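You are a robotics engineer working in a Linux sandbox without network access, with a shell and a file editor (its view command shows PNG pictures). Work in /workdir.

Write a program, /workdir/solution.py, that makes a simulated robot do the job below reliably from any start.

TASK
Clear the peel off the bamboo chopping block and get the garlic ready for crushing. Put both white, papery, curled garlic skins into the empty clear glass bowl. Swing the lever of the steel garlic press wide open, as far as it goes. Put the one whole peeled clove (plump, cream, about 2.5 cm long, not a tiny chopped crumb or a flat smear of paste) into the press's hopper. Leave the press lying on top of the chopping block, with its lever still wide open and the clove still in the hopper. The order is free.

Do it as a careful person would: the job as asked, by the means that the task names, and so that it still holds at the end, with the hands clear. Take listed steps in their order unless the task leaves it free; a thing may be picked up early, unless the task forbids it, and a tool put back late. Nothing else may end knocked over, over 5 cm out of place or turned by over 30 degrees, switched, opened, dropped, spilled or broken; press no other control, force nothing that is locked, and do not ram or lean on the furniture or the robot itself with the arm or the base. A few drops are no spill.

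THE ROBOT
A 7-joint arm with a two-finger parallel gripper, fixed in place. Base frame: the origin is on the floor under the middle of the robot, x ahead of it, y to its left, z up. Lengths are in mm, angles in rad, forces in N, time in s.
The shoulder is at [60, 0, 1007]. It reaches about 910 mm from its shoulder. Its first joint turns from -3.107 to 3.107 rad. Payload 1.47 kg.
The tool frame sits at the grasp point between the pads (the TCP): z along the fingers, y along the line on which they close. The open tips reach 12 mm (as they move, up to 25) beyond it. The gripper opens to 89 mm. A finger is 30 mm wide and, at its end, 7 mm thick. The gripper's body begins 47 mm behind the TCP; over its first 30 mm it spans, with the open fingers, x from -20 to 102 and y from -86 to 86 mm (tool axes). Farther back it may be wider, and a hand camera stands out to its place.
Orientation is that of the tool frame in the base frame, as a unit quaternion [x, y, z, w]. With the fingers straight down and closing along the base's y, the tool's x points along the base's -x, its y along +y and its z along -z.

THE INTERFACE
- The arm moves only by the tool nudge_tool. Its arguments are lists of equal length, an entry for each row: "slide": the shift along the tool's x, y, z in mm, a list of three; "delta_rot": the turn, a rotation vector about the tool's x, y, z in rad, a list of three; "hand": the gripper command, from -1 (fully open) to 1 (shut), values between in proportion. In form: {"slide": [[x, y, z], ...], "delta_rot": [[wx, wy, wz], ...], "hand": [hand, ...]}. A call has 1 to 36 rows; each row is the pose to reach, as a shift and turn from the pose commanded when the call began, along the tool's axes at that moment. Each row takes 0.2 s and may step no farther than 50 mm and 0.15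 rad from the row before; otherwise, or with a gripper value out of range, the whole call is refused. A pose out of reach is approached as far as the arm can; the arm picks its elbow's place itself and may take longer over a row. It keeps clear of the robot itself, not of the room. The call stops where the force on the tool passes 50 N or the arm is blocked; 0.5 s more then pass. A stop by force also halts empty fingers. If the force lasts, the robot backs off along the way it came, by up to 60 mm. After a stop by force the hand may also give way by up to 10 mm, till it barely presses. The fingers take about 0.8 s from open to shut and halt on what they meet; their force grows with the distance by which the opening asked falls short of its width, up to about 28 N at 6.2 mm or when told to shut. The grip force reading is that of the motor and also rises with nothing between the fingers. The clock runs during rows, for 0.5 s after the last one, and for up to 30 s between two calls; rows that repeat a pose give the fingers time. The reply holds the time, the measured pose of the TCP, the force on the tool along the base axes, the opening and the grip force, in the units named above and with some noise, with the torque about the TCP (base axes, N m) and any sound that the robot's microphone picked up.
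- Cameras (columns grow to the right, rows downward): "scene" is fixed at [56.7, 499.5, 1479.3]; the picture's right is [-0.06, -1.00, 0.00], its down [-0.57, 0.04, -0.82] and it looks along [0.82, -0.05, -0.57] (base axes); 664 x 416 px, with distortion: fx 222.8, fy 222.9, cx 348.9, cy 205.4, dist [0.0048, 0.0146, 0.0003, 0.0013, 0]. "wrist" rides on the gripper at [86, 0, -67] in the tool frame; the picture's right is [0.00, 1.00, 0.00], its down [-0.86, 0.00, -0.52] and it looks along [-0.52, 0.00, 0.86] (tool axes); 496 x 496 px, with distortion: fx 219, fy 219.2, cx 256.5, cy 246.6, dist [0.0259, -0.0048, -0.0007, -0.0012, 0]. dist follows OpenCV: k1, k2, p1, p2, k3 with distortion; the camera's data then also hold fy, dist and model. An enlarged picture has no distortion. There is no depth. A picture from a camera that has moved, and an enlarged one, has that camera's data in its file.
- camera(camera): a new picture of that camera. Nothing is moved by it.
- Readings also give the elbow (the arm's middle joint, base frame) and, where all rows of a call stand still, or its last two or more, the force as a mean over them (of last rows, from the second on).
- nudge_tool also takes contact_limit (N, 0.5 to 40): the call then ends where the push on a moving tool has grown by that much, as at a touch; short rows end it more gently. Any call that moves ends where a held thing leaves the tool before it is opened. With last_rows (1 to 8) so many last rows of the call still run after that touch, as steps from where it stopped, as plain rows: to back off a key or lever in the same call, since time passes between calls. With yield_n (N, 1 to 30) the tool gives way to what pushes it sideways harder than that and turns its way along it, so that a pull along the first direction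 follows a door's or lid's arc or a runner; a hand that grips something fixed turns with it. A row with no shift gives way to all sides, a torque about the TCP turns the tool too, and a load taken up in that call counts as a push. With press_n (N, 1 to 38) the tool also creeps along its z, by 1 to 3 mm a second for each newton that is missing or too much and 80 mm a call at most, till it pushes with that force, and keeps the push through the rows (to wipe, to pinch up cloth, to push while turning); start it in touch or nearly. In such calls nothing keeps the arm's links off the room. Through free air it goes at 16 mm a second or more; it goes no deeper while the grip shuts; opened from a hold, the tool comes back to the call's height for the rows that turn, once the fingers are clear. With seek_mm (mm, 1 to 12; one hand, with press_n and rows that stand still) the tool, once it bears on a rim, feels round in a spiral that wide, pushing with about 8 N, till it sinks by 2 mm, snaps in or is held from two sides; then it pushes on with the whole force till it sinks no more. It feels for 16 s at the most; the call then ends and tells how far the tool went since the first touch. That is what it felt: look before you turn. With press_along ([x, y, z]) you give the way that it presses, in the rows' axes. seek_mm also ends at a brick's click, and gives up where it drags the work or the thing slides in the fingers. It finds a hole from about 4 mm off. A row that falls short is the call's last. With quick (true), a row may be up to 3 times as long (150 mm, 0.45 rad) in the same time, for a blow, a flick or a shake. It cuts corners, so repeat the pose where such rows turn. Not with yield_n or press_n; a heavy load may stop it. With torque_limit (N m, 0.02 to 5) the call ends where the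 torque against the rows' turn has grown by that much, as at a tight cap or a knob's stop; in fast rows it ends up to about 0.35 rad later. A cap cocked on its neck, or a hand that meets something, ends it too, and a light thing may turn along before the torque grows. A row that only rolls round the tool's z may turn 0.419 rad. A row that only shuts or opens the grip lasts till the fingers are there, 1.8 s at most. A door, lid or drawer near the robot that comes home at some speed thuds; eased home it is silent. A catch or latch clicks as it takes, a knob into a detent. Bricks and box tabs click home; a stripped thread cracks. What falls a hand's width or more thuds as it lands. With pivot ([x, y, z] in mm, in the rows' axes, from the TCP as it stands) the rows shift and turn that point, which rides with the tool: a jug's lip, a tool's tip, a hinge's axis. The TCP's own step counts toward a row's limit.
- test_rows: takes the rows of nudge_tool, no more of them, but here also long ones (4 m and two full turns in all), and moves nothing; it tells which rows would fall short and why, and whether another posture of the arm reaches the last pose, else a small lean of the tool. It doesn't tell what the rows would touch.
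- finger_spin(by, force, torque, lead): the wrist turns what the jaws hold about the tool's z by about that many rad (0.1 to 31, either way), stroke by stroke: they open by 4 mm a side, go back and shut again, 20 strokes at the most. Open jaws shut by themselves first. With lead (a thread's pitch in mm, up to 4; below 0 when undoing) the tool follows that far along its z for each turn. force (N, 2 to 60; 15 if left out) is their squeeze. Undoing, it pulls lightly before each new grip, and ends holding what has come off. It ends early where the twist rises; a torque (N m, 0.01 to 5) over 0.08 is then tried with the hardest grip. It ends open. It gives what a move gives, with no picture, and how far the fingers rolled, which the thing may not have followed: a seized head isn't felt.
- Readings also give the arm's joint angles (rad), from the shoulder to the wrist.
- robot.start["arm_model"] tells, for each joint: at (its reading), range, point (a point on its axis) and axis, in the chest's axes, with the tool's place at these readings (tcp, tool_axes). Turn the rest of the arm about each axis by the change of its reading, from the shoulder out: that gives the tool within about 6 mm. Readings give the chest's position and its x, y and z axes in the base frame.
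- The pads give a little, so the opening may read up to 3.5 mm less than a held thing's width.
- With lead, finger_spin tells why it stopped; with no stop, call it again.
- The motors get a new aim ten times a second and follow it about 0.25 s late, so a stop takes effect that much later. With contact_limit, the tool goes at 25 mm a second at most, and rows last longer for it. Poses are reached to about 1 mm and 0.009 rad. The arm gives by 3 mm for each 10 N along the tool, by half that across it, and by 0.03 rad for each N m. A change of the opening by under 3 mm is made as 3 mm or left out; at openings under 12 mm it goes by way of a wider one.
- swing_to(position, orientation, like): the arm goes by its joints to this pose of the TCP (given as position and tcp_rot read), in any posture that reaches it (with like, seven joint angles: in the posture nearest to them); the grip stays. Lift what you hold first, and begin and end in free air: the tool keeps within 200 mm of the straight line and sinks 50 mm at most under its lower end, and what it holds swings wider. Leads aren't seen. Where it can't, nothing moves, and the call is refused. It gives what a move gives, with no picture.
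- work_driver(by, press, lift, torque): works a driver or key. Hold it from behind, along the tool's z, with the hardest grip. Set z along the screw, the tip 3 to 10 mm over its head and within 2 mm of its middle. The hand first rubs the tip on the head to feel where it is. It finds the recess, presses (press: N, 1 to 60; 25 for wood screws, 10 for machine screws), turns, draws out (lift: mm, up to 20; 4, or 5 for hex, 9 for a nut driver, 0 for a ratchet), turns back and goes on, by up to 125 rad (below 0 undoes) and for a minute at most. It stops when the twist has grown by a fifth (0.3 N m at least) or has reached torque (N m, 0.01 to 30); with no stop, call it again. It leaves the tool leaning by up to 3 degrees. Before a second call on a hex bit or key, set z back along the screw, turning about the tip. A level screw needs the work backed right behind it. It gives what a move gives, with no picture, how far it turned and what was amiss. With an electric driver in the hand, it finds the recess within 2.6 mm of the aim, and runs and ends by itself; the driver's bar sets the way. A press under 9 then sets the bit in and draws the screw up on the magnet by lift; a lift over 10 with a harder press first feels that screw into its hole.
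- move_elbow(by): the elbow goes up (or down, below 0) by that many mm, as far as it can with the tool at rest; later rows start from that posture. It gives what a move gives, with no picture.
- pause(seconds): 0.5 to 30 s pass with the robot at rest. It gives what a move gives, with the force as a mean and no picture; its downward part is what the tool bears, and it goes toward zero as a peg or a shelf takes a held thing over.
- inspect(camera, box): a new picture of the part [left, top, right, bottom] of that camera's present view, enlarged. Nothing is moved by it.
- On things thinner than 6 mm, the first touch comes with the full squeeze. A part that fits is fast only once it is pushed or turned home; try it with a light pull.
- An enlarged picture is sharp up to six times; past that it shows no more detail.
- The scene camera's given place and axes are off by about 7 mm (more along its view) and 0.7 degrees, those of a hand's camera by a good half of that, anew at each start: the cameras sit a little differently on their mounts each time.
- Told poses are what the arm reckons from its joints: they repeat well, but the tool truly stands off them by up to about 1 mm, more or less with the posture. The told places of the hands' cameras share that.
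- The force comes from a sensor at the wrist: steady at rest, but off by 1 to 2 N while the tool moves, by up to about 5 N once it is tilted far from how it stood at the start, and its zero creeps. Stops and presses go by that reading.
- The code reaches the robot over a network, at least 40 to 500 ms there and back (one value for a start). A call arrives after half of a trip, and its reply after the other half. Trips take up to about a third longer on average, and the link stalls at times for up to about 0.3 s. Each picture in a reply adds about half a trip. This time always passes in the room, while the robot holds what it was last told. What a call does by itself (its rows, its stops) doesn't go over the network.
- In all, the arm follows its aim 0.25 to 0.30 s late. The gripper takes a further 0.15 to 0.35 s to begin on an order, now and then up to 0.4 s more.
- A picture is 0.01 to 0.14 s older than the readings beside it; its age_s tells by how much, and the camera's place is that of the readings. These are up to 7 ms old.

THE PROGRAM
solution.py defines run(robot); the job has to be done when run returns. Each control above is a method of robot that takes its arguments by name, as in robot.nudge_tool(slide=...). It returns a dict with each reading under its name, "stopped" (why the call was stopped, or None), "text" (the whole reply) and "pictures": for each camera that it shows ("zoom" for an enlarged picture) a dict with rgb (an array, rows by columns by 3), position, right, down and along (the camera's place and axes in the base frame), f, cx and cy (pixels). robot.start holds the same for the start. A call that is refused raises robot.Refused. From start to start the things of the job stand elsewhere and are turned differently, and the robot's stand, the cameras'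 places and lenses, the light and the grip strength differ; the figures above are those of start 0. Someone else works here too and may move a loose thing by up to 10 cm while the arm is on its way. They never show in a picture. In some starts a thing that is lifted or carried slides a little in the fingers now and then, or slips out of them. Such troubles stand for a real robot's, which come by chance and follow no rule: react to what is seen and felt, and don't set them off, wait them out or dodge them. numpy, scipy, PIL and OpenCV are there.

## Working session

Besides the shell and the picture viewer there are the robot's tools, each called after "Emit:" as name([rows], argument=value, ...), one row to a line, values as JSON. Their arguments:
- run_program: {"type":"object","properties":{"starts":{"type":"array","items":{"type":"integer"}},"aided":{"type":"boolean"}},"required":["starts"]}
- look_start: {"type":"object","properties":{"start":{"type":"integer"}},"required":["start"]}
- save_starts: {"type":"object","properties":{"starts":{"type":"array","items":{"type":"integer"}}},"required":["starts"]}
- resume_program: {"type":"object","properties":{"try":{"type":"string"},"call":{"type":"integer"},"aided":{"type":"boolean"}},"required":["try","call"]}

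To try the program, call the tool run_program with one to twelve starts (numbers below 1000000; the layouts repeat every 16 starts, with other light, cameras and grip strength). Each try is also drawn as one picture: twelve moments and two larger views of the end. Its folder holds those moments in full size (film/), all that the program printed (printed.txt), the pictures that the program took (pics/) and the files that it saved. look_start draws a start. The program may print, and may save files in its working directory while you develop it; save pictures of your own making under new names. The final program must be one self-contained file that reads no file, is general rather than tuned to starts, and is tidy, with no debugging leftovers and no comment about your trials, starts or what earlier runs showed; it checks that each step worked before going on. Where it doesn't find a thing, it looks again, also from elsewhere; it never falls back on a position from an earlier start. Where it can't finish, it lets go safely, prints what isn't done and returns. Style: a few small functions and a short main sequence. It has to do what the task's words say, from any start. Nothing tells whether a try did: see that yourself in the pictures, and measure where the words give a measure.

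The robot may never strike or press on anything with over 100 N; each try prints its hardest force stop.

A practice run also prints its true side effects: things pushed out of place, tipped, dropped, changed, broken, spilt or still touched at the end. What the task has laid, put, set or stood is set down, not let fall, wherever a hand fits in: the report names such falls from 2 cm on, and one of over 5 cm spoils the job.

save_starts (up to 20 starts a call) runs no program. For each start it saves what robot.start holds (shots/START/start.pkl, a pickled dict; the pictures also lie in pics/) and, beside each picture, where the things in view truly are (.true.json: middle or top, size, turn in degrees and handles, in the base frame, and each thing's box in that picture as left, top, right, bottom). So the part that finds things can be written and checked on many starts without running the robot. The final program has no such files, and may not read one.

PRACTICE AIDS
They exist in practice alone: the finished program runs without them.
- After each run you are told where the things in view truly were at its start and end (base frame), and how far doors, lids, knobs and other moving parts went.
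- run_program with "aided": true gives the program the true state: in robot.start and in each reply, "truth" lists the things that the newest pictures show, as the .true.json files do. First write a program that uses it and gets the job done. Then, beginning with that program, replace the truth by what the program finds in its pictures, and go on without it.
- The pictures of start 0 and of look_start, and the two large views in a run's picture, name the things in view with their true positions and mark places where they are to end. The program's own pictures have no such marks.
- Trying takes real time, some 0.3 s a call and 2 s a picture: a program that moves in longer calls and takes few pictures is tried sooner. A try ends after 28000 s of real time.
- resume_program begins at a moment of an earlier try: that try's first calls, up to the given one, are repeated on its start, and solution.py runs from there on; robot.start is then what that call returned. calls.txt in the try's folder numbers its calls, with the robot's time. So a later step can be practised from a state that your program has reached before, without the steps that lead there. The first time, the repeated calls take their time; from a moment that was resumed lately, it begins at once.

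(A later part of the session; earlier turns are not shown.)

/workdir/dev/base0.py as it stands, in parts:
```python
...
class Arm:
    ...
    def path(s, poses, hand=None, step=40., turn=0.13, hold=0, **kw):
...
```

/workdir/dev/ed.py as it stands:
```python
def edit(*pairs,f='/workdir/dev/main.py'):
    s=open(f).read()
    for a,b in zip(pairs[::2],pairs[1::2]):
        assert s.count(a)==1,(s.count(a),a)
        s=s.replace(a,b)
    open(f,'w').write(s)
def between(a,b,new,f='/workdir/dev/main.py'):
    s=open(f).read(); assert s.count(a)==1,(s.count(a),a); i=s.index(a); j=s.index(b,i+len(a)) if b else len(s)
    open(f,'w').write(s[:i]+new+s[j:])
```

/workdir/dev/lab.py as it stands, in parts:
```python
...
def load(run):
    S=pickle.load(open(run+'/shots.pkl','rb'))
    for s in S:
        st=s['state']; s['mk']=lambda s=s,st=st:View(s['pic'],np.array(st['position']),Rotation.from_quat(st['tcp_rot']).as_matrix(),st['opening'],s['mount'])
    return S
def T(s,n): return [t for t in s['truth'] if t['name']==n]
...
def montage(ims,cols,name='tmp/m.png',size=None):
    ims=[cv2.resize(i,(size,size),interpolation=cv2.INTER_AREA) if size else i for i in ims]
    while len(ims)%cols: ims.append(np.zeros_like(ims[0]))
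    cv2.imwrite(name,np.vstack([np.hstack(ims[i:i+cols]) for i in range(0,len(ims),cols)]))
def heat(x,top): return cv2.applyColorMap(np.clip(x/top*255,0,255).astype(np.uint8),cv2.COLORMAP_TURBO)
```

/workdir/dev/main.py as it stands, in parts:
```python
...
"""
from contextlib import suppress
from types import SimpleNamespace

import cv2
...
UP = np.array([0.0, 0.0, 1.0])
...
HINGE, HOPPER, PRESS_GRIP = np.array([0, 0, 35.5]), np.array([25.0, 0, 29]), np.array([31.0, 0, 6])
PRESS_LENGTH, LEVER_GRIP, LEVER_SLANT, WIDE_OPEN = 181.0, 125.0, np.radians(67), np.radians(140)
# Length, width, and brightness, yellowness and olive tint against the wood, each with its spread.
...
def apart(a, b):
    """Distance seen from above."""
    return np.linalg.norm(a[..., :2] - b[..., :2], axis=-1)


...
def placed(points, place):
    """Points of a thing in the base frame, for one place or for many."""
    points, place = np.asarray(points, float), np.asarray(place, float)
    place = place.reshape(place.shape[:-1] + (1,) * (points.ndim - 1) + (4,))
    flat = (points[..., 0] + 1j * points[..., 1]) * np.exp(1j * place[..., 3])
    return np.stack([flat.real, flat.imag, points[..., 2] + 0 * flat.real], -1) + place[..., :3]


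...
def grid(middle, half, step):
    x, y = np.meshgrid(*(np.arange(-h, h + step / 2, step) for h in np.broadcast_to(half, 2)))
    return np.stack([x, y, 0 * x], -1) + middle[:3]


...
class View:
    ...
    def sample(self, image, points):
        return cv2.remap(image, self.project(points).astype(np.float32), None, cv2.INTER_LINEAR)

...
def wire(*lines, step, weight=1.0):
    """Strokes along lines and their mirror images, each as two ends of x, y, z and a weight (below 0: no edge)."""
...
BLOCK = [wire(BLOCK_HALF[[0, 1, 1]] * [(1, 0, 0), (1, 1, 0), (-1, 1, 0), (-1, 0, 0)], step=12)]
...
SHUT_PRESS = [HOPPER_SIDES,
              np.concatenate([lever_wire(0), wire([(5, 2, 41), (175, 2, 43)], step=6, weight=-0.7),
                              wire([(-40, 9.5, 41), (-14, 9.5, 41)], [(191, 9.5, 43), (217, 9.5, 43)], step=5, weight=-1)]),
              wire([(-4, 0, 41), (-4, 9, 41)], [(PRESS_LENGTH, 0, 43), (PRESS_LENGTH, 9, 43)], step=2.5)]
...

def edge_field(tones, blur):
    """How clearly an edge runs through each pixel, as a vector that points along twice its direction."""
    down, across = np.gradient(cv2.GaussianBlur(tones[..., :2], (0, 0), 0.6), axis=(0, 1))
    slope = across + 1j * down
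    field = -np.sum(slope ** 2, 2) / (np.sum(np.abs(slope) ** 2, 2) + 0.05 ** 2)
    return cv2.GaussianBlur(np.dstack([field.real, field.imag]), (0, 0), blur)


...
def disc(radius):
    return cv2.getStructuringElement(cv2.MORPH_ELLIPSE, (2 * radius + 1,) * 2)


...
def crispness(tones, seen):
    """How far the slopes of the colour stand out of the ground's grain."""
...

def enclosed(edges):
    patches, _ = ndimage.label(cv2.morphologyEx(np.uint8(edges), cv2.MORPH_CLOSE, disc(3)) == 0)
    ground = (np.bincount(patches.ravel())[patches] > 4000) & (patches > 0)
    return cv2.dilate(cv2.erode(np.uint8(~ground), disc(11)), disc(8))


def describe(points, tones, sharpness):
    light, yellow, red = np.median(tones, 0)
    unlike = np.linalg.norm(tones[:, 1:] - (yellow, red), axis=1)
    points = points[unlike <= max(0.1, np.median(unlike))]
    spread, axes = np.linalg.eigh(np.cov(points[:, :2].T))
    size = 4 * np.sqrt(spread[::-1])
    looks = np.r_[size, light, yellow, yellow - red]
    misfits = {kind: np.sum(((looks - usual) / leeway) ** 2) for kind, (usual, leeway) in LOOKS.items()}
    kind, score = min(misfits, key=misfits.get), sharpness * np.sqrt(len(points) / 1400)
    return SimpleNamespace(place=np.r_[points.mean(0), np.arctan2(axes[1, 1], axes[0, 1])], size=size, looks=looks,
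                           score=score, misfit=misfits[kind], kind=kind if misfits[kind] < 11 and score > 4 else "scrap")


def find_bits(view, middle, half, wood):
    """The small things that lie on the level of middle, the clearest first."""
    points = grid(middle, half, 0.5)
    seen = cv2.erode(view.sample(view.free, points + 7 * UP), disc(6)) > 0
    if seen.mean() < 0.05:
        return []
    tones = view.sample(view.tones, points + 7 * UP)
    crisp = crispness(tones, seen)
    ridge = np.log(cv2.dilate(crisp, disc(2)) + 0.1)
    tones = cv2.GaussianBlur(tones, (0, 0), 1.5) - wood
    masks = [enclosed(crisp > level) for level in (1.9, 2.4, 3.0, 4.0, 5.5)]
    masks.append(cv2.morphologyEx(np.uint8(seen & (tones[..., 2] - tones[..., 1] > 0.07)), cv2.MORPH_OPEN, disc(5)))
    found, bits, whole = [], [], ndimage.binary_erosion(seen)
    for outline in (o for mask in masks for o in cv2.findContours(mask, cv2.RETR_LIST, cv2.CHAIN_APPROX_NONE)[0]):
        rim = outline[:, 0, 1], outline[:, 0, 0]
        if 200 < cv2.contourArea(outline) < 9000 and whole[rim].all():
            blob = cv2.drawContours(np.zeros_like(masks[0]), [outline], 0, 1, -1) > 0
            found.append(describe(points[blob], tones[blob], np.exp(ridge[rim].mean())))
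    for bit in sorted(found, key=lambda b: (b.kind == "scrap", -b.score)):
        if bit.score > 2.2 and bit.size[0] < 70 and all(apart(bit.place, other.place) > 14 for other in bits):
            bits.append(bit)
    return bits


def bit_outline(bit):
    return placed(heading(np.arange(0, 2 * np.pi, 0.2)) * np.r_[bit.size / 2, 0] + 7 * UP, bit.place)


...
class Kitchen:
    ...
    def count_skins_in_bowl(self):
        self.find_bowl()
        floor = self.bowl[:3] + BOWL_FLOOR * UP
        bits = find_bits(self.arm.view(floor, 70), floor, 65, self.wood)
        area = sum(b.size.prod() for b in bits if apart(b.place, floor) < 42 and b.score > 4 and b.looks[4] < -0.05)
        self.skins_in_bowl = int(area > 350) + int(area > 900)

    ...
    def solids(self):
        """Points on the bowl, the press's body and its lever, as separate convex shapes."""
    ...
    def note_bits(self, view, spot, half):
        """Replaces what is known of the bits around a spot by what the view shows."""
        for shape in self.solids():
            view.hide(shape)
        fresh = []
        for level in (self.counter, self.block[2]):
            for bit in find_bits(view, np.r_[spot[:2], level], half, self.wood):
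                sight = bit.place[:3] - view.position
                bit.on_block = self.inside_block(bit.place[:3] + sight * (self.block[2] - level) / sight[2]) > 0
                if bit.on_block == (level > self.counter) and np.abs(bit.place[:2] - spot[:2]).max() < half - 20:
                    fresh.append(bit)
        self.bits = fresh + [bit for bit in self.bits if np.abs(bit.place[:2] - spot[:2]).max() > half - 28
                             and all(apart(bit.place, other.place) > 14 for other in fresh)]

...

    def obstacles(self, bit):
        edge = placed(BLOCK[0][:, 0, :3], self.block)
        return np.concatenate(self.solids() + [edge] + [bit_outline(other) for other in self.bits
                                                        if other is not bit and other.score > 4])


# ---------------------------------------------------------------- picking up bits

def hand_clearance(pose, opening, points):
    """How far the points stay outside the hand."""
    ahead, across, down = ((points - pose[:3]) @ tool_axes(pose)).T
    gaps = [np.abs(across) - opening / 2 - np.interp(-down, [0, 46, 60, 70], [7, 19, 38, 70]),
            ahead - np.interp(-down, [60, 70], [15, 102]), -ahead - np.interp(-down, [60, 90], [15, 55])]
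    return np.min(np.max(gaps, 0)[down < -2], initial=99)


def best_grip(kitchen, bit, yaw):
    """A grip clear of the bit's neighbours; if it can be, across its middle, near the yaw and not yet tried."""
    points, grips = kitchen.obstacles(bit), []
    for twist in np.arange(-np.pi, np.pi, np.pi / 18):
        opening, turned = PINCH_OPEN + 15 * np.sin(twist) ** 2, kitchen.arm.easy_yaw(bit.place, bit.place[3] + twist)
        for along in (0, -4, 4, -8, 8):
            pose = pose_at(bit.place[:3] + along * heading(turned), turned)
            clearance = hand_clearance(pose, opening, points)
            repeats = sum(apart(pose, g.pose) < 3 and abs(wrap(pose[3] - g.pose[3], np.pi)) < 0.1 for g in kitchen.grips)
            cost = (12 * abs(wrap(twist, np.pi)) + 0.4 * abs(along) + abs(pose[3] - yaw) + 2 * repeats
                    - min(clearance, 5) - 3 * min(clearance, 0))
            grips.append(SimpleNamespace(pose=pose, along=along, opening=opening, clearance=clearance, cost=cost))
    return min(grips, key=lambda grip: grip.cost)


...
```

View /workdir/tmp/m.png

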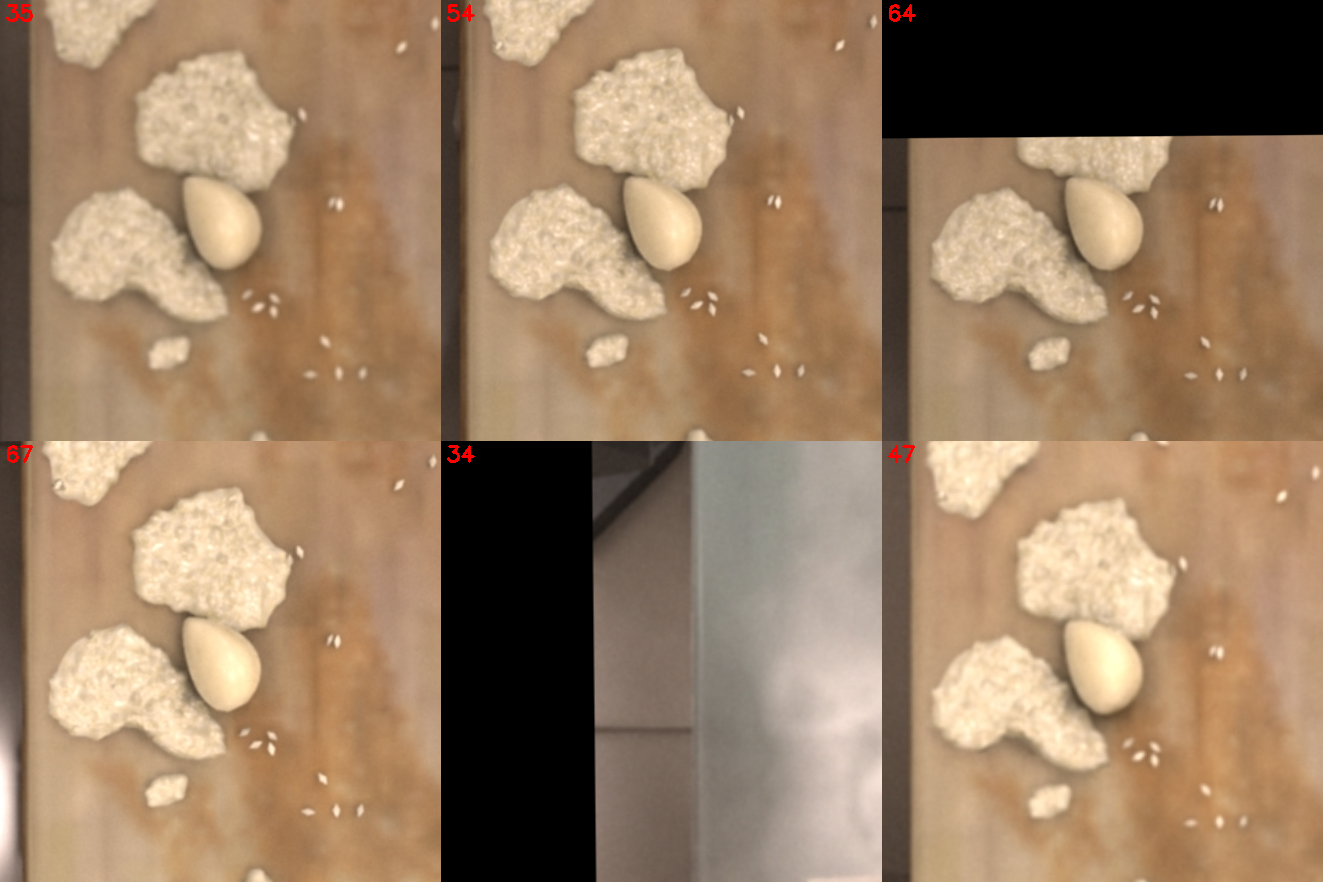

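```bash
cd /workdir; cat > tmp/a.py <<'E'
exec(open('dev/lab.py').read())
S=load('runs/025_start1006')
ims=[]
for i in (35,54,64,67):
    s=S[i]; v=s['mk'](); k=s['kitchen']
    pts=grid(np.r_[s['point'][:2],923],s['half'],0.5)
    seen = cv2.erode(v.sample(v.free, pts + 7 * UP), disc(6)) > 0
    tones=v.sample(v.tones,pts+7*UP); crisp=crispness(tones,seen)
    d=apart(pts,np.r_[391,76,0]); y,x=np.unravel_index(d.argmin(),d.shape)
    def crop(a): 
        a=np.pad(a,[(100,100),(100,100)]+[(0,0)]*(a.ndim-2)); return cv2.resize(a[y+20:y+180,x+20:x+180][::-1],None,fx=2,fy=2,interpolation=0)
    ims+=[crop(v.sample(v.rgb,pts+7*UP)[...,::-1]),crop(heat(crisp,8)),crop(heat(tones[...,0]-k['wood'][0]+0.3,0.8)),crop(heat(tones[...,1]-k['wood'][1]+0.3,0.5))]
montage(ims,4)
E
python3 tmp/a.py | cut -c1-2000
```

```text
(no output)
```

View /workdir/tmp/m.png

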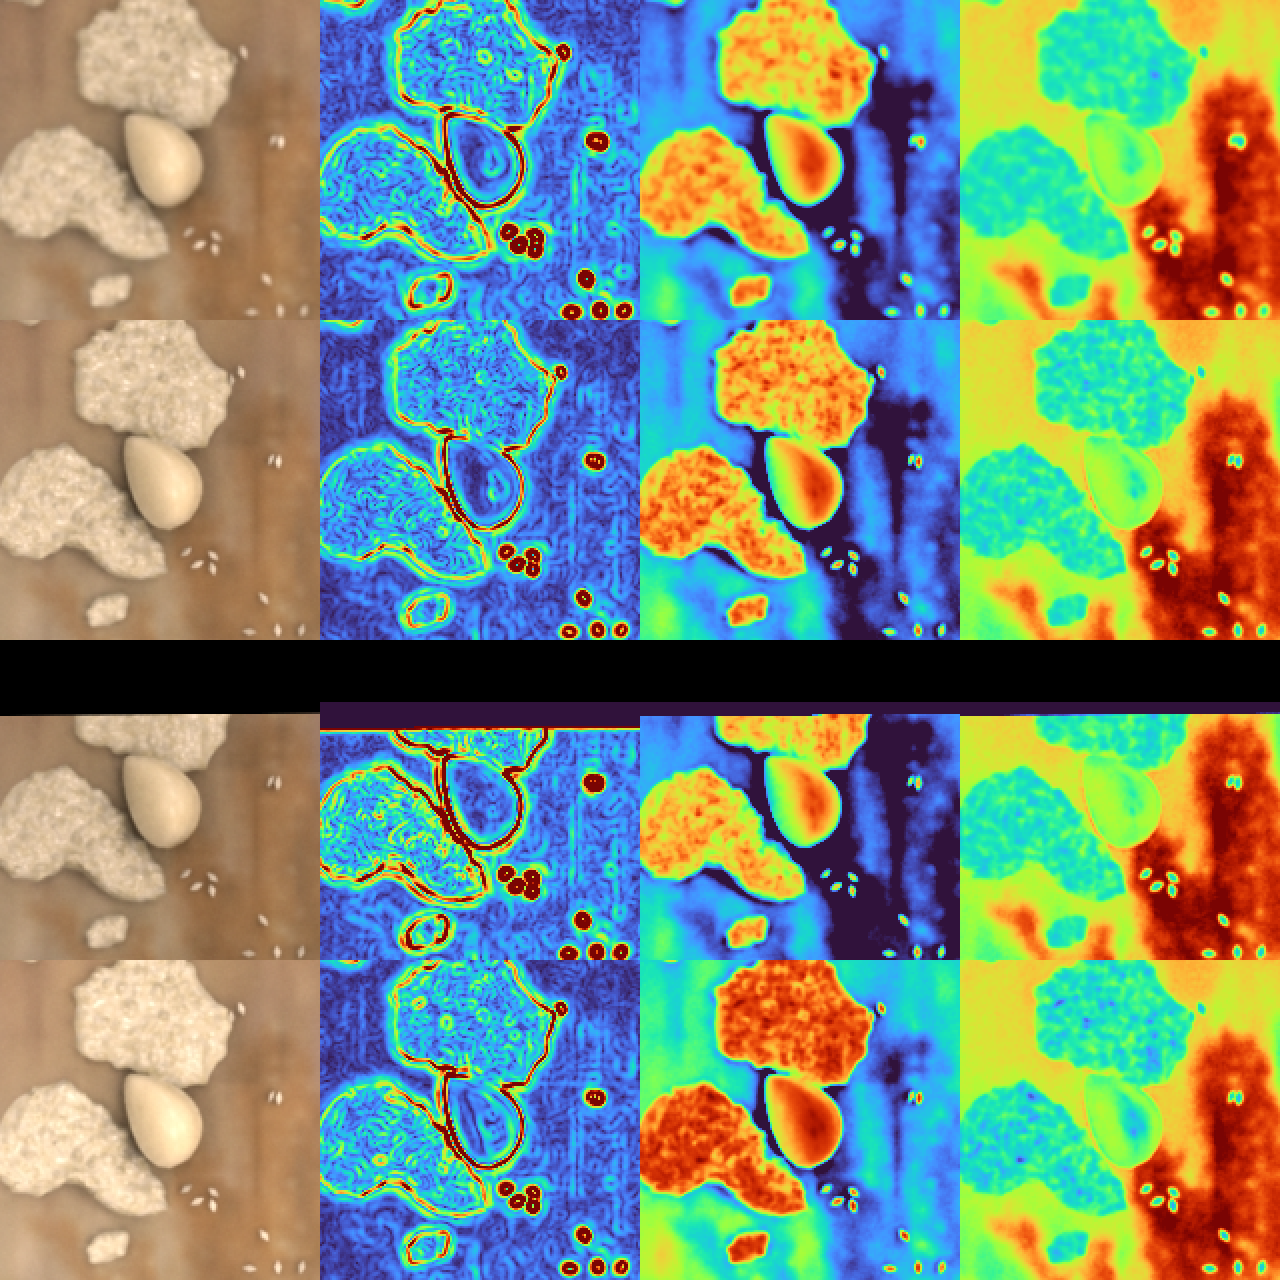

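```bash
cd /workdir; cp dev/main.py dev/main_025.py; time python3 tmp/feat.py 018; cp tmp/feat.pkl tmp/feat_old.pkl; cat > tmp/e.py <<'E'
exec(open('/workdir/dev/ed.py').read())
between('def enclosed(edges):','def describe','''def enclosed(edges):
    patches, _ = ndimage.label(cv2.morphologyEx(np.uint8(edges), cv2.MORPH_CLOSE, disc(3)) == 0)
    ground = (np.bincount(patches.ravel())[patches] > 4000) & (patches > 0)
    return cv2.dilate(cv2.erode(np.uint8(~ground), disc(11)), disc(8))


def outlines(mask):
    return cv2.findContours(np.uint8(mask), cv2.RETR_LIST, cv2.CHAIN_APPROX_NONE)[0]


def smooth_patches(edges):
    """Outlines of what lies between the edges, also where these have a gap; they part a bit from its neighbours."""
    cores, _ = ndimage.label(cv2.erode(np.uint8(~edges), disc(8)))
    areas = np.bincount(cores.ravel())
    return [outlines(cv2.dilate(np.uint8(cores == k), disc(11)))[0] for k in np.flatnonzero((areas > 30) & (areas < 1500))]


''')
between('    masks = [enclosed(crisp > level)','def bit_outline','''    pale = cv2.morphologyEx(np.uint8(seen & (tones[..., 2] - tones[..., 1] > 0.07)), cv2.MORPH_OPEN, disc(5))
    found, bits, whole = [], [], ndimage.binary_erosion(seen)
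    for outline in chain(outlines(pale), *(outlines(enclosed(crisp > level)) for level in (1.9, 2.4, 3.0, 4.0, 5.5)),
                         *(smooth_patches(crisp > level) for level in (2.4, 3.0, 4.0))):
        rim = outline[:, 0, 1], outline[:, 0, 0]
        if 200 < cv2.contourArea(outline) < 9000 and whole[rim].all():
            blob = cv2.drawContours(np.zeros_like(pale), [outline], 0, 1, -1) > 0
            found.append(describe(points[blob], tones[blob], np.exp(ridge[rim].mean())))
    for bit in sorted(found, key=lambda b: (b.kind == "scrap", -b.score)):
        if bit.score > 2.2 and all(apart(bit.place, other.place) > 14 for other in bits):
            bits.append(bit)
    return bits


''')
edit('from contextlib import suppress\n','from contextlib import suppress\nfrom itertools import chain\n',
'if bit.on_block == (level > self.counter) and np.abs(bit.place[:2] - spot[:2]).max() < half - 20:',
'within = np.abs(bit.place[:2] - spot[:2]).max() < half - 20\n                if within and bit.on_block == (level > self.counter) and bit.size[0] < 70:')
E
python3 tmp/e.py; time python3 tmp/feat.py 018
cat > tmp/cmp.py <<'E'
import pickle,sys,collections,numpy as np
np.set_printoptions(precision=2,suppress=True,linewidth=190)
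for f in('tmp/feat_old.pkl','tmp/feat.pkl'):
    O=pickle.load(open(f,'rb')); print(f)
    c=collections.Counter((o['lab'],o['kind'],bool(o['on'])) for o in O if o['kind']!='scrap' or o['lab'] in('garlic skin','peeled garlic clove'))
    for k in sorted(c): print('  ',k,c[k])
for o in O:
    if o['lab']!='?' and o['on'] and (o['kind']=='clove')!=(o['lab']=='peeled garlic clove') or o['lab']!='?' and o['on'] and (o['kind']=='skin')!=(o['lab']=='garlic skin'): print(o['run'][5:],o['n'],o['half'],o['lab'],o['kind'],o['place'][:2].round(),o['looks'],round(o['score'],1),round(o['misfit'],1))
E
python3 tmp/cmp.py
```

```text
Still running in the background as job /tmp/bash_jobs.1000/b28b086b14e2 (pid 5339).
real	5m39.360s
user	7m12.211s
sys	0m16.499s
```

```bash
cat /tmp/bash_jobs.1000/b28b086b14e2/stdout | cut -c1-170 | head -90; cat /tmp/bash_jobs.1000/b28b086b14e2/stderr; nproc
```

```text
tmp/feat_old.pkl
   ('?', 'clove', True) 68
   ('?', 'skin', True) 77
   ('garlic skin', 'skin', False) 10
   ('garlic skin', 'skin', True) 590
   ('none', 'clove', True) 3
   ('none', 'skin', False) 32
   ('none', 'skin', True) 1
   ('peeled garlic clove', 'clove', True) 833
   ('peeled garlic clove', 'scrap', True) 1
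tmp/feat.pkl
   ('?', 'clove', True) 68
   ('?', 'skin', False) 8
   ('?', 'skin', True) 77
   ('garlic skin', 'skin', False) 15
   ('garlic skin', 'skin', True) 591
   ('none', 'clove', True) 3
   ('none', 'skin', False) 113
   ('none', 'skin', True) 6
   ('peeled garlic clove', 'clove', True) 841
   ('peeled garlic clove', 'scrap', True) 1
018_start19 7 140 peeled garlic clove scrap [514. 231.] [18.86  9.97 -0.04 -0.03  0.04] 3.7 21.3
025_start1006 38 140 none skin [527. 253.] [27.46 14.38 -0.35 -0.23 -0.12] 7.2 7.8
025_start1006 44 140 none skin [529. 242.] [22.39 19.27 -0.33 -0.2  -0.11] 5.6 10.1
025_start1006 49 140 none skin [519. 250.] [29.2  16.34 -0.31 -0.24 -0.12] 10.1 5.6
025_start1006 53 140 none clove [384.  58.] [23.62 16.56  0.06 -0.1   0.  ] 7.2 9.5
025_start1006 62 140 none skin [527. 253.] [27.45 14.32 -0.28 -0.22 -0.12] 7.2 6.3
025_start1006 63 140 none clove [399.  10.] [32.68 18.7   0.06 -0.04  0.03] 5.8 5.0
025_start1006 75 140 none skin [527. 254.] [27.92 14.5  -0.19 -0.22 -0.12] 7.6 4.5
025_start1006 76 140 none clove [399.   9.] [30.86 20.65  0.01 -0.03  0.04] 5.6 5.3
025_start1006 80 140 none skin [507. 228.] [33.49 19.12 -0.38 -0.22 -0.11] 13.6 7.1

real	5m39.360s
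user	7m12.211s
sys	0m16.499s

real	6m36.927s
user	8m28.203s
sys	0m16.355s
2
```

```bash
cd /workdir; cat > tmp/a.py <<'E'
exec(open('dev/lab.py').read())
O=pickle.load(open('tmp/feat_old.pkl','rb'))
ims=[];cache={}
for o in O:
    if o['kind']=='skin' and not o['on']:
        if o['run'] not in cache: cache={o['run']:load(o['run'])}
        s=cache[o['run']][o['n']]; v=s['mk'](); pts=grid(o['place'][:3]+7*UP,45,0.5); im=v.sample(v.rgb,pts)[::-1,:,::-1].copy()
        cv2.putText(im,f"{o['run'][14:]} {o['misfit']:.0f} {o['score']:.0f} {o['lab'][:1]}",(2,14),0,0.5,(0,0,255),1); ims.append(im)
montage(ims,7)
O=pickle.load(open('tmp/feat.pkl','rb'))
for o in O:
    if o['run'].endswith('1006') and o['n'] in(35,54,64,67,71) and o['lab']=='peeled garlic clove': print(o['n'],o['place'].round(1),o['looks'],o['score'],o['misfit'])
E
python3 tmp/a.py
```

```text
35 [391.2  75.8 923.    2. ] [24.68 19.4   0.18 -0.06  0.03] 10.176978702573987 0.5411931801769808
54 [391.1  76.1 923.    1.9] [25.7  19.81  0.17 -0.06  0.03] 9.089407611144178 0.49959960847095775
64 [391.4  76.1 923.    2.1] [25.02 18.81  0.15 -0.06  0.03] 12.404817364772027 0.17476177180594943
67 [390.8  75.9 923.    1.9] [26.05 20.21  0.28 -0.07  0.03] 9.931779839974649 1.493985769992262
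```

View /workdir/tmp/m.png

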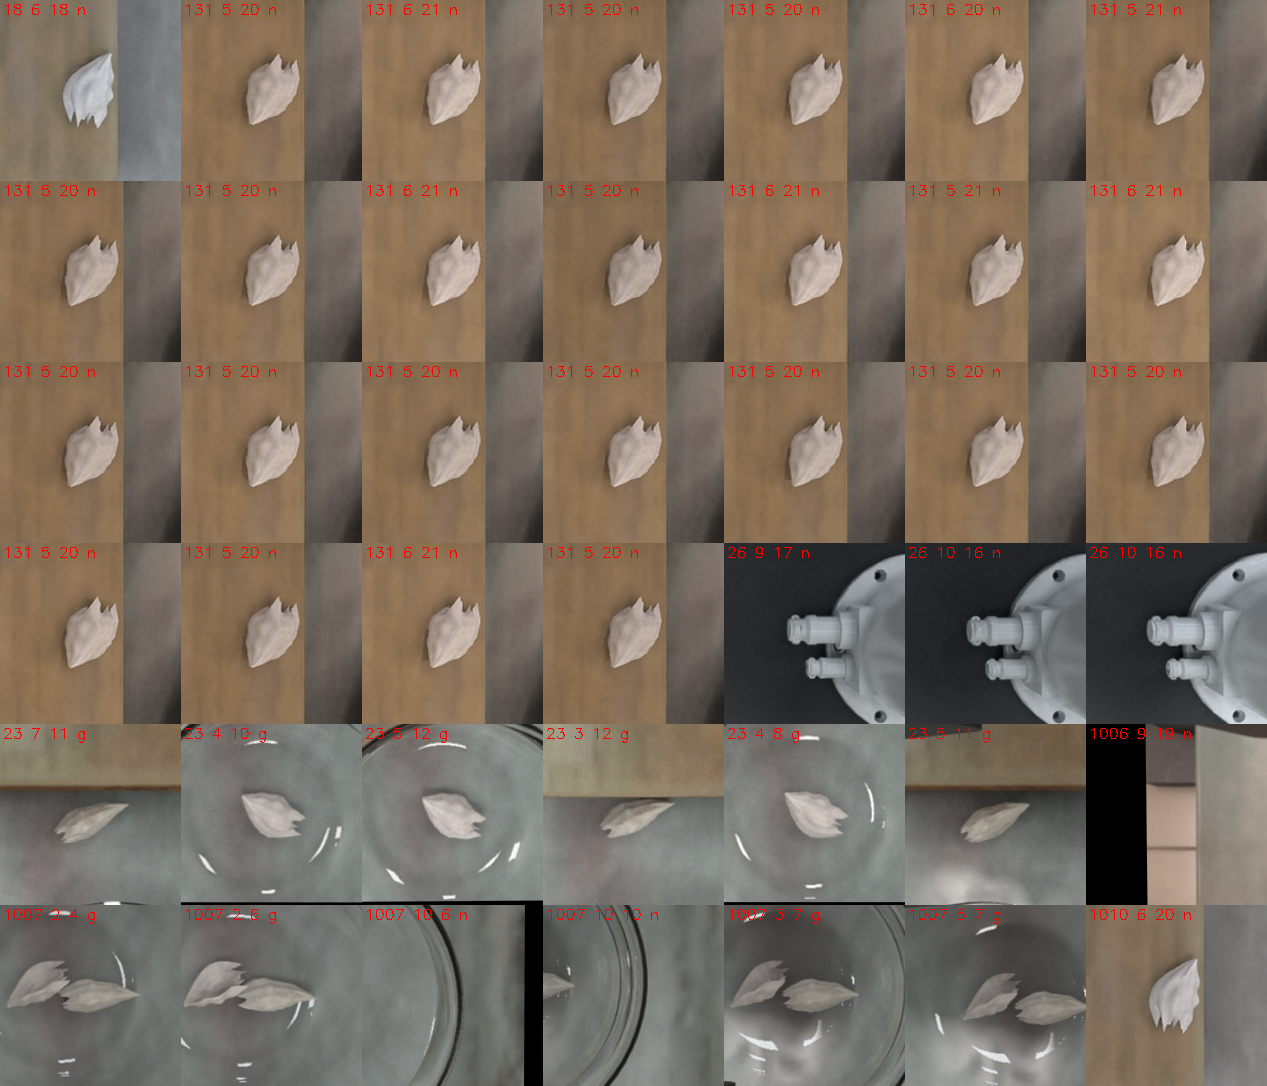

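```bash
cd /workdir; cat > tmp/e.py <<'E'
exec(open('/workdir/dev/ed.py').read())
between('    pale = cv2.morphologyEx','def bit_outline','''    pale = cv2.morphologyEx(np.uint8(seen & (tones[..., 2] - tones[..., 1] > 0.07)), cv2.MORPH_OPEN, disc(5))
    whole, bits = ndimage.binary_erosion(seen), []

    def described(*lists):
        for outline in chain(*lists):
            rim = outline[:, 0, 1], outline[:, 0, 0]
            if 200 < cv2.contourArea(outline) < 9000 and whole[rim].all():
                blob = cv2.drawContours(np.zeros_like(pale), [outline], 0, 1, -1) > 0
                yield describe(points[blob], tones[blob], np.exp(ridge[rim].mean()))

    found = list(described(outlines(pale), *(outlines(enclosed(crisp > level)) for level in (1.9, 2.4, 3, 4, 5.5))))
    found += [b for b in described(*(smooth_patches(crisp > level) for level in (2.4, 3, 4))) if b.kind == "clove"]
    for bit in sorted(found, key=lambda b: (b.kind == "scrap", -b.score)):
        if bit.score > 2.2 and all(apart(bit.place, other.place) > 14 for other in bits):
            bits.append(bit)
    return bits


''')
edit('''                within = np.abs(bit.place[:2] - spot[:2]).max() < half - 20
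                if within and bit.on_block == (level > self.counter) and bit.size[0] < 70:
''','''                within = np.abs(bit.place[:2] - spot[:2]).max() < half - 20 and apart(bit.place, self.arm.shoulder) > 220
                if within and bit.on_block == (level > self.counter) and bit.size[0] < 70:
''')
between('    def obstacles(self, bit):','# ---------------------------------------------------------------- picking up bits','''    def obstacles(self, bit, kinds=("skin", "clove", "scrap")):
        """Points on the solid things and on the other bits of the given kinds."""
        others = [bit_outline(b) for b in self.bits if b is not bit and b.kind in kinds and b.score > 4]
        return np.concatenate(self.solids() + [placed(BLOCK[0][:, 0, :3], self.block)] + others)


''')
edit('''    points, grips = kitchen.obstacles(bit), []
''','''    tall, all_around, grips = kitchen.obstacles(bit, ("skin", "clove")), kitchen.obstacles(bit), []
''','''            clearance = hand_clearance(pose, opening, points)
''','''            clearance, leeway = (hand_clearance(pose, opening, points) for points in (tall, all_around))
''','''                    - min(clearance, 5) - 3 * min(clearance, 0))''','''                    - np.clip(leeway, 0, 5) - 4 * min(clearance, 0))''')
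E
python3 tmp/e.py; cat > tmp/a.py <<'E'
exec(open('dev/lab.py').read())
import os
for r in sorted(glob.glob('runs/02[2-5]*')):
    if not os.path.exists(r+'/shots.pkl'): continue
    out=[]
    for s in load(r):
        if s['tag']!='count_skins_in_bowl': continue
        floor=s['point']; bits=find_bits(s['mk'](),floor,65,s['kitchen']['wood'])
        area = sum(b.size.prod() for b in bits if apart(b.place, floor) < 42 and b.score > 4 and b.looks[4] < -0.05)
        out.append(f"{area:.0f}({sum(apart(np.array(t['centre']),floor)<60 for t in T(s,'garlic skin')) if s['truth'] else '?'})")
    print(r[5:],*out)
E
python3 tmp/a.py | cut -c1-150; for r in 131 26 23; do echo == $r; grep -A14 -m1 "INJECTED.*" <(sed -n '/move_press/,$p' runs/024_start$r/log.txt) | cut -c1-170; done
```

```text
022_start108 0(?) 715(?) 1322(?)
022_start110 0(?) 638(?) 1162(?)
022_start111 0(?) 592(?) 2391(?)
022_start113 0(?) 653(?) 694(?) 2265(?)
022_start131 0(?) 0(?) 0(?) 0(?) 655(?) 637(?) 649(?) 633(?) 640(?) 624(?) 639(?) 641(?)
022_start145 0(?) 675(?) 2538(?)
022_start202 0(?) 685(?) 936(?)
022_start307 0(?) 647(?) 1190(?)
022_start419 0(?) 654(?) 1235(?)
022_start533 0(?) 607(?) 1163(?)
023_start131 0(0) 0(0) 0(0) 0(0) 0(0) 0(0) 0(0) 0(0) 0(0) 0(0) 0(0) 0(0)
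023_start23 0(0) 0(0) 0(0) 0(0) 0(0) 0(0) 0(0) 0(0) 0(0) 0(0) 0(0) 0(0)
023_start26 0(0) 0(0) 0(0) 0(0) 0(0) 0(0) 0(0) 0(0) 0(0) 0(0) 0(0) 0(0)
023_start28 0(0) 0(0) 0(0) 0(0) 0(0) 0(0) 0(0) 0(0) 0(0) 0(0) 0(0) 0(0)
024_start131 0(0) 0(0) 507(1) 1198(2)
024_start23 0(0) 0(0) 595(1)
024_start26 0(0) 0(0) 652(1) 2651(2)
025_start1000 0(0) 0(0) 0(0) 674(1) 1235(2)
025_start1001 0(0) 591(1) 1194(2)
025_start1002 0(0) 632(1) 1239(2)
025_start1003 0(0) 696(1) 1166(2)
025_start1004 0(0) 683(1) 905(2)
025_start1005 0(0) 576(1) 1051(2)
025_start1006 0(0) 556(1) 1176(2)
025_start1007 0(0) 696(1) 619(1) 818(2)
025_start1008 0(0) 592(1) 597(1) 1275(2)
025_start1009 0(0) 622(1) 1250(2)
025_start1010 0(0) 595(1) 2415(2)
025_start1011 0(0) 539(1) 1019(2)
== 131
   INJECTED drop at [491.1   7.2 963.7   3.9] inside block 9.0
Setback: injected.
      REFUSED swing_to it found no way there; nothing moved
      ~garlic press now (448.0, -23.0, 929.0) [(-147.0, 19)]
   press [533.1   23.22 880.72   3.68] 0.46 0.38 lever 0 loaded False err [-17.8   6.9] -1.9deg true lever -0.0 tilt 19
[240s #132] move_press [468.63 383.54 923.72   5.48]
   there? False 0.05 [-6.25  0.75  0.    0.01] err [-12.9   3.1] -1.4deg true lever -0.0 tilt 19
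Setback: the press is no longer where it was.
   press [533.04  24.64 880.72   3.69] 0.47 0.37 lever 0 loaded False err [-18.5   5.8] -1.5deg true lever -0.0 tilt 19
[255s #140] move_press [468.63 383.54 923.72   5.48]
   there? True 0.17 [28.75 21.   43.    0.01] err [-54.    4.2] -0.8deg true lever -0.0 tilt 19
Setback: the fingers landed on the press.
   press [532.9   24.27 880.72   3.69] 0.48 0.37 lever 0 loaded False err [-18.2   6. ] -1.6deg true lever -0.0 tilt 19
[274s #149] move_press [468.63 383.54 923.72   5.48]
   there? True 0.17 [29.   21.   43.    0.01] err [-53.9   4.5] -0.9deg true lever -0.0 tilt 19
== 26
   INJECTED drop at [412.8 -91.4 962.8   4.2] inside block 10.0
Setback: injected.
      REFUSED swing_to it found no way there; nothing moved
      ~garlic press now (377.0, -134.0, 929.0) [(-130.0, 19)]
   press [446.33 -74.24 879.98   3.94] 0.45 0.32 lever 0 loaded False err [-11.7  12.4] -4.2deg true lever -0.0 tilt 19
[214s #130] move_press [378.62 273.87 922.98   5.74]
      ~garlic press now (372.0, -125.0, 929.0) [(-144.0, 19)]
   there? False 0.06 [-8.25 -8.5   0.   -0.04] err [0.1 8.9] 7.5deg true lever -0.0 tilt 19
Setback: the press is no longer where it was.
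   press [455.23 -77.85 879.98   3.72] 0.44 0.31 lever 0 loaded False err [-16.5  10.5] -2.9deg true lever -0.0 tilt 19
[228s #138] move_press [378.62 273.87 922.98   5.74]
   there? False 0.11 [-10.    -8.5    0.    -0.04] err [-4.3  5.8] -2.2deg true lever -0.0 tilt 19
Setback: the press is no longer where it was.
   press [458.59 -83.89 879.98   3.66] 0.45 0.31 lever 0 loaded False err [-16.8  10.5] -3.3deg true lever -0.0 tilt 19
[243s #146] move_press [378.62 273.87 922.98   5.74]
== 23
   INJECTED drop at [407.4  56.4 962.9   2.7] inside block 9.0
Setback: injected.
      REFUSED swing_to it found no way there; nothing moved
      ~garlic press now (414.0, -43.0, 895.0) [(-27.0, 90)]
      ~garlic skin now (594.0, 35.0, 888.0) [(-149.0, 0)]
   press [338.75   3.17 880.37   5.73] 0.45 0.29 lever 90 loaded False err [-0.6 20.4] -4.6deg true lever -0.0 tilt 90
[294s #167] move_press [396.96 322.65 923.37   5.31]
   there? False 0.39 [-3.5   1.5   0.   -0.02] err [-4.4 19.6] -5.8deg true lever -0.0 tilt 90
Setback: the press is no longer where it was.
      ~garlic skin now (594.0, 35.0, 888.0) [(-149.0, 0)]
   press [339.08   3.21 880.37   5.73] 0.45 0.29 lever 90 loaded False err [-0.3 20.6] -4.6deg true lever -0.0 tilt 90
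[310s #176] move_press [396.96 322.65 923.37   5.31]
   there? True 0.27 [ 41.5  -26.75   0.    -3.19] err [-0.9 20.8] 172.5deg true lever -0.0 tilt 90
Setback: the fingers landed on the press.
      ~garlic press now (420.0, -41.0, 895.0) [(-36.0, 90)]
```

```bash
cd /workdir; cat > tmp/e.py <<'E'
exec(open('/workdir/dev/ed.py').read())
edit('int(area > 900)','int(area > 790)')
edit('''

def edge_field(tones, blur):''','''PRESS_PROFILE = [[[(7.5, 15.5, 29), (7.5, 15.5, 0), (44, 15.5, 0), (44, 15.5, 11)], [(6, 15, 40), (-6, 15, 40), (-6, 15, 24)]],
                 [[(8, 9.5, 41), (PRESS_LENGTH, 9.5, 43), (PRESS_LENGTH, 9.5, 36), (50, 9.5, 33)]],
                 [[(47, 9.5, 23), (105, 9.5, 13), (180, 9.5, 7), (180, 9.5, 0), (105, 9.5, 4), (47, 9.5, 11)]]]


def fallen_press(side, pitch):
    """The model of a shut press on its left or right side (or neither) with its handle pitched down, and its grip."""
    turn = Rotation.from_euler("xy", [side * np.pi / 2, pitch]).as_matrix()
    profile = [np.split(wire(*lines, step=5), 2)[int(side < 0)] for lines in PRESS_PROFILE]
    rise = -np.min(np.concatenate(profile)[..., :3] * (1, -1, 1) @ turn[2]) * UP
    model = [np.dstack([part[..., :3] @ turn.T + rise, part[..., 3:]]) for part in (profile if side else SHUT_PRESS)]
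    return SimpleNamespace(model=model, side=side, pitch=pitch, grip=turn @ (SIDE_GRIP * (1, -side, 1) if side else PRESS_GRIP) + rise)


def edge_field(tones, blur):''')
edit('PRESS_LENGTH, LEVER_GRIP,','SIDE_GRIP = np.array([70.0, 9, 25])\nPRESS_LENGTH, LEVER_GRIP,')
E
python3 tmp/e.py; cat > tmp/a.py <<'E'
exec(open('dev/lab.py').read())
P=[]
for r in ('025_start1002','024_start23','024_start26','024_start131'):
    last=None
    for n,s in enumerate(load('runs/'+r)):
        if s['tag']!='find_press': continue
        t,l=T(s,'garlic press'),T(s,'garlic press lever')
        if not t: continue
        key=(t[0]['centre'],t[0]['tilt'])
        if key!=last and t[0]['tilt']>3:
            print(r,n,t[0],l[0] if l else None,s['kitchen']['block'].round(1),s['point'].round()); P.append((r,n))
        last=key
pickle.dump(P,open('tmp/P.pkl','wb'))
E
python3 tmp/a.py | cut -c1-420
```

```text
025_start1002 22 {'name': 'garlic press', 'centre': [404.0, -218.0, 895.0], 'size': [190.0, 34.0, 42.0], 'yaw': -148.0, 'tilt': 90, 'foot_top_z': [874.0, 916.0]} {'name': 'garlic press lever', 'centre': [419.0, -230.0, 895.0], 'handles': [[360.0, -274.0, 892.0]], 'moves': 'turns', 'axis': [-0.04, -0.03, 1.0], 'pivot': [487.0, -183.0, 899.0], 'now': 2.0, 'shut_open': [0.0, 140.0]} [466.  125.  923.4  -0. ] [ 399. -174
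025_start1002 28 {'name': 'garlic press', 'centre': [405.0, -219.0, 895.0], 'size': [190.0, 34.0, 42.0], 'yaw': -147.0, 'tilt': 90, 'foot_top_z': [873.0, 916.0]} {'name': 'garlic press lever', 'centre': [419.0, -230.0, 895.0], 'handles': [[360.0, -274.0, 892.0]], 'moves': 'turns', 'axis': [-0.04, -0.03, 1.0], 'pivot': [486.0, -183.0, 899.0], 'now': 1.1, 'shut_open': [0.0, 140.0]} [466.  125.  923.4  -0. ] [ 431. -191
025_start1002 35 {'name': 'garlic press', 'centre': [404.0, -220.0, 895.0], 'size': [190.0, 34.0, 42.0], 'yaw': -143.0, 'tilt': 90, 'foot_top_z': [874.0, 916.0]} {'name': 'garlic press lever', 'centre': [418.0, -229.0, 895.0], 'handles': [[362.0, -276.0, 892.0]], 'moves': 'turns', 'axis': [-0.04, -0.03, 1.0], 'pivot': [484.0, -179.0, 899.0], 'now': -0.0, 'shut_open': [0.0, 140.0]} [466.  125.  923.4  -0. ] [ 432. -19
025_start1002 42 {'name': 'garlic press', 'centre': [403.0, -218.0, 895.0], 'size': [190.0, 34.0, 42.0], 'yaw': -141.0, 'tilt': 90, 'foot_top_z': [874.0, 916.0]} {'name': 'garlic press lever', 'centre': [417.0, -227.0, 895.0], 'handles': [[362.0, -276.0, 892.0]], 'moves': 'turns', 'axis': [-0.04, -0.03, 1.0], 'pivot': [481.0, -175.0, 899.0], 'now': 0.0, 'shut_open': [0.0, 140.0]} [466.  125.  923.4  -0. ] [ 430. -192
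025_start1002 44 {'name': 'garlic press', 'centre': [403.0, -219.0, 895.0], 'size': [190.0, 34.0, 42.0], 'yaw': -141.0, 'tilt': 90, 'foot_top_z': [873.0, 916.0]} {'name': 'garlic press lever', 'centre': [418.0, -228.0, 895.0], 'handles': [[365.0, -279.0, 892.0]], 'moves': 'turns', 'axis': [-0.04, -0.03, 1.0], 'pivot': [480.0, -174.0, 899.0], 'now': 1.3, 'shut_open': [0.0, 140.0]} [466.  125.  923.4  -0. ] [ 427. -188
025_start1002 46 {'name': 'garlic press', 'centre': [403.0, -220.0, 895.0], 'size': [190.0, 34.0, 42.0], 'yaw': -139.0, 'tilt': 90, 'foot_top_z': [874.0, 916.0]} {'name': 'garlic press lever', 'centre': [418.0, -228.0, 895.0], 'handles': [[365.0, -279.0, 892.0]], 'moves': 'turns', 'axis': [-0.04, -0.03, 1.0], 'pivot': [479.0, -174.0, 899.0], 'now': 0.6, 'shut_open': [0.0, 140.0]} [466.  125.  923.4  -0. ] [ 426. -188
024_start23 41 {'name': 'garlic press', 'centre': [414.0, -43.0, 895.0], 'size': [190.0, 34.0, 42.0], 'yaw': -27.0, 'tilt': 90, 'foot_top_z': [874.0, 916.0]} {'name': 'garlic press lever', 'centre': [402.0, -54.0, 895.0], 'handles': [[466.0, -91.0, 892.0]], 'moves': 'turns', 'axis': [-0.04, 0.02, -1.0], 'pivot': [329.0, -17.0, 899.0], 'now': -0.0, 'shut_open': [0.0, 140.0]} [517.  272.8 923.4   0. ] [ 414. -253.  910
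024_start23 48 {'name': 'garlic press', 'centre': [420.0, -41.0, 895.0], 'size': [190.0, 34.0, 42.0], 'yaw': -36.0, 'tilt': 90, 'foot_top_z': [873.0, 916.0]} {'name': 'garlic press lever', 'centre': [406.0, -51.0, 895.0], 'handles': [[463.0, -98.0, 892.0]], 'moves': 'turns', 'axis': [-0.04, 0.03, -1.0], 'pivot': [340.0, -2.0, 899.0], 'now': 0.6, 'shut_open': [0.0, 140.0]} [517.  272.8 923.4   0. ] [382. -23. 910.]
024_start23 57 {'name': 'garlic press', 'centre': [422.0, -41.0, 895.0], 'size': [190.0, 34.0, 42.0], 'yaw': -39.0, 'tilt': 90, 'foot_top_z': [874.0, 916.0]} {'name': 'garlic press lever', 'centre': [408.0, -50.0, 895.0], 'handles': [[462.0, -99.0, 892.0]], 'moves': 'turns', 'axis': [-0.04, 0.03, -1.0], 'pivot': [344.0, 2.0, 899.0], 'now': 0.3, 'shut_open': [0.0, 140.0]} [517.  272.8 923.4   0. ] [394. -13. 910.]
024_start23 62 {'name': 'garlic press', 'centre': [423.0, -41.0, 895.0], 'size': [190.0, 34.0, 42.0], 'yaw': -40.0, 'tilt': 90, 'foot_top_z': [874.0, 916.0]} {'name': 'garlic press lever', 'centre': [408.0, -49.0, 895.0], 'handles': [[462.0, -100.0, 892.0]], 'moves': 'turns', 'axis': [-0.04, 0.03, -1.0], 'pivot': [346.0, 4.0, 899.0], 'now': 0.2, 'shut_open': [0.0, 140.0]} [517.  272.8 923.4   0. ] [397. -12. 910.]
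024_start23 69 {'name': 'garlic press', 'centre': [423.0, -42.0, 895.0], 'size': [190.0, 34.0, 42.0], 'yaw': -43.0, 'tilt': 90, 'foot_top_z': [874.0, 916.0]} {'name': 'garlic press lever', 'centre': [408.0, -50.0, 895.0], 'handles': [[459.0, -103.0, 892.0]], 'moves': 'turns', 'axis': [-0.03, 0.03, -1.0], 'pivot': [348.0, 7.0, 899.0], 'now': 0.3, 'shut_open': [0.0, 140.0]} [517.  272.8 923.4   0. ] [400. -11. 910.]
024_start26 27 {'name': 'garlic press', 'centre': [377.0, -134.0, 929.0], 'size': [190.0, 34.0, 42.0], 'yaw': -130.0, 'tilt': 19, 'foot_top_z': [879.0, 979.0]} {'name': 'garlic press lever', 'centre': [378.0, -134.0, 945.0], 'handles': [[332.0, -188.0, 925.0]], 'moves': 'turns', 'axis': [-0.76, 0.64, 0.0], 'pivot': [428.0, -74.0, 972.0], 'now': -0.0, 'shut_open': [0.0, 140.0]} [468.  123.5 923.   -0. ] [ 401. -176.  
024_start26 30 {'name': 'garlic press', 'centre': [372.0, -125.0, 929.0], 'size': [190.0, 34.0, 42.0], 'yaw': -144.0, 'tilt': 19, 'foot_top_z': [879.0, 979.0]} {'name': 'garlic press lever', 'centre': [372.0, -124.0, 945.0], 'handles': [[315.0, -166.0, 925.0]], 'moves': 'turns', 'axis': [-0.59, 0.81, 0.0], 'pivot': [435.0, -78.0, 972.0], 'now': -0.0, 'shut_open': [0.0, 140.0]} [468.  123.5 923.   -0. ] [ 411. -110.  
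024_start26 34 {'name': 'garlic press', 'centre': [423.0, -202.0, 895.0], 'size': [190.0, 34.0, 42.0], 'yaw': -163.0, 'tilt': 90, 'foot_top_z': [874.0, 916.0]} {'name': 'garlic press lever', 'centre': [433.0, -215.0, 895.0], 'handles': [[364.0, -240.0, 892.0]], 'moves': 'turns', 'axis': [-0.04, -0.01, 1.0], 'pivot': [512.0, -191.0, 899.0], 'now': -0.0, 'shut_open': [0.0, 140.0]} [468.  123.5 923.   -0. ] [ 415. -109.
024_start26 42 {'name': 'garlic press', 'centre': [423.0, -203.0, 895.0], 'size': [190.0, 34.0, 42.0], 'yaw': -159.0, 'tilt': 90, 'foot_top_z': [874.0, 916.0]} {'name': 'garlic press lever', 'centre': [434.0, -215.0, 895.0], 'handles': [[366.0, -245.0, 892.0]], 'moves': 'turns', 'axis': [-0.04, -0.02, 1.0], 'pivot': [511.0, -186.0, 899.0], 'now': -0.0, 'shut_open': [0.0, 140.0]} [468.  123.5 923.   -0. ] [ 458. -188.
024_start131 27 {'name': 'garlic press', 'centre': [448.0, -23.0, 929.0], 'size': [190.0, 34.0, 42.0], 'yaw': -147.0, 'tilt': 19, 'foot_top_z': [879.0, 979.0]} {'name': 'garlic press lever', 'centre': [449.0, -23.0, 945.0], 'handles': [[389.0, -62.0, 925.0]], 'moves': 'turns', 'axis': [-0.55, 0.84, 0.0], 'pivot': [514.0, 20.0, 972.0], 'now': -0.0, 'shut_open': [0.0, 140.0]} [518.5 223.5 923.7  -0. ] [ 473. -184.  911
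```

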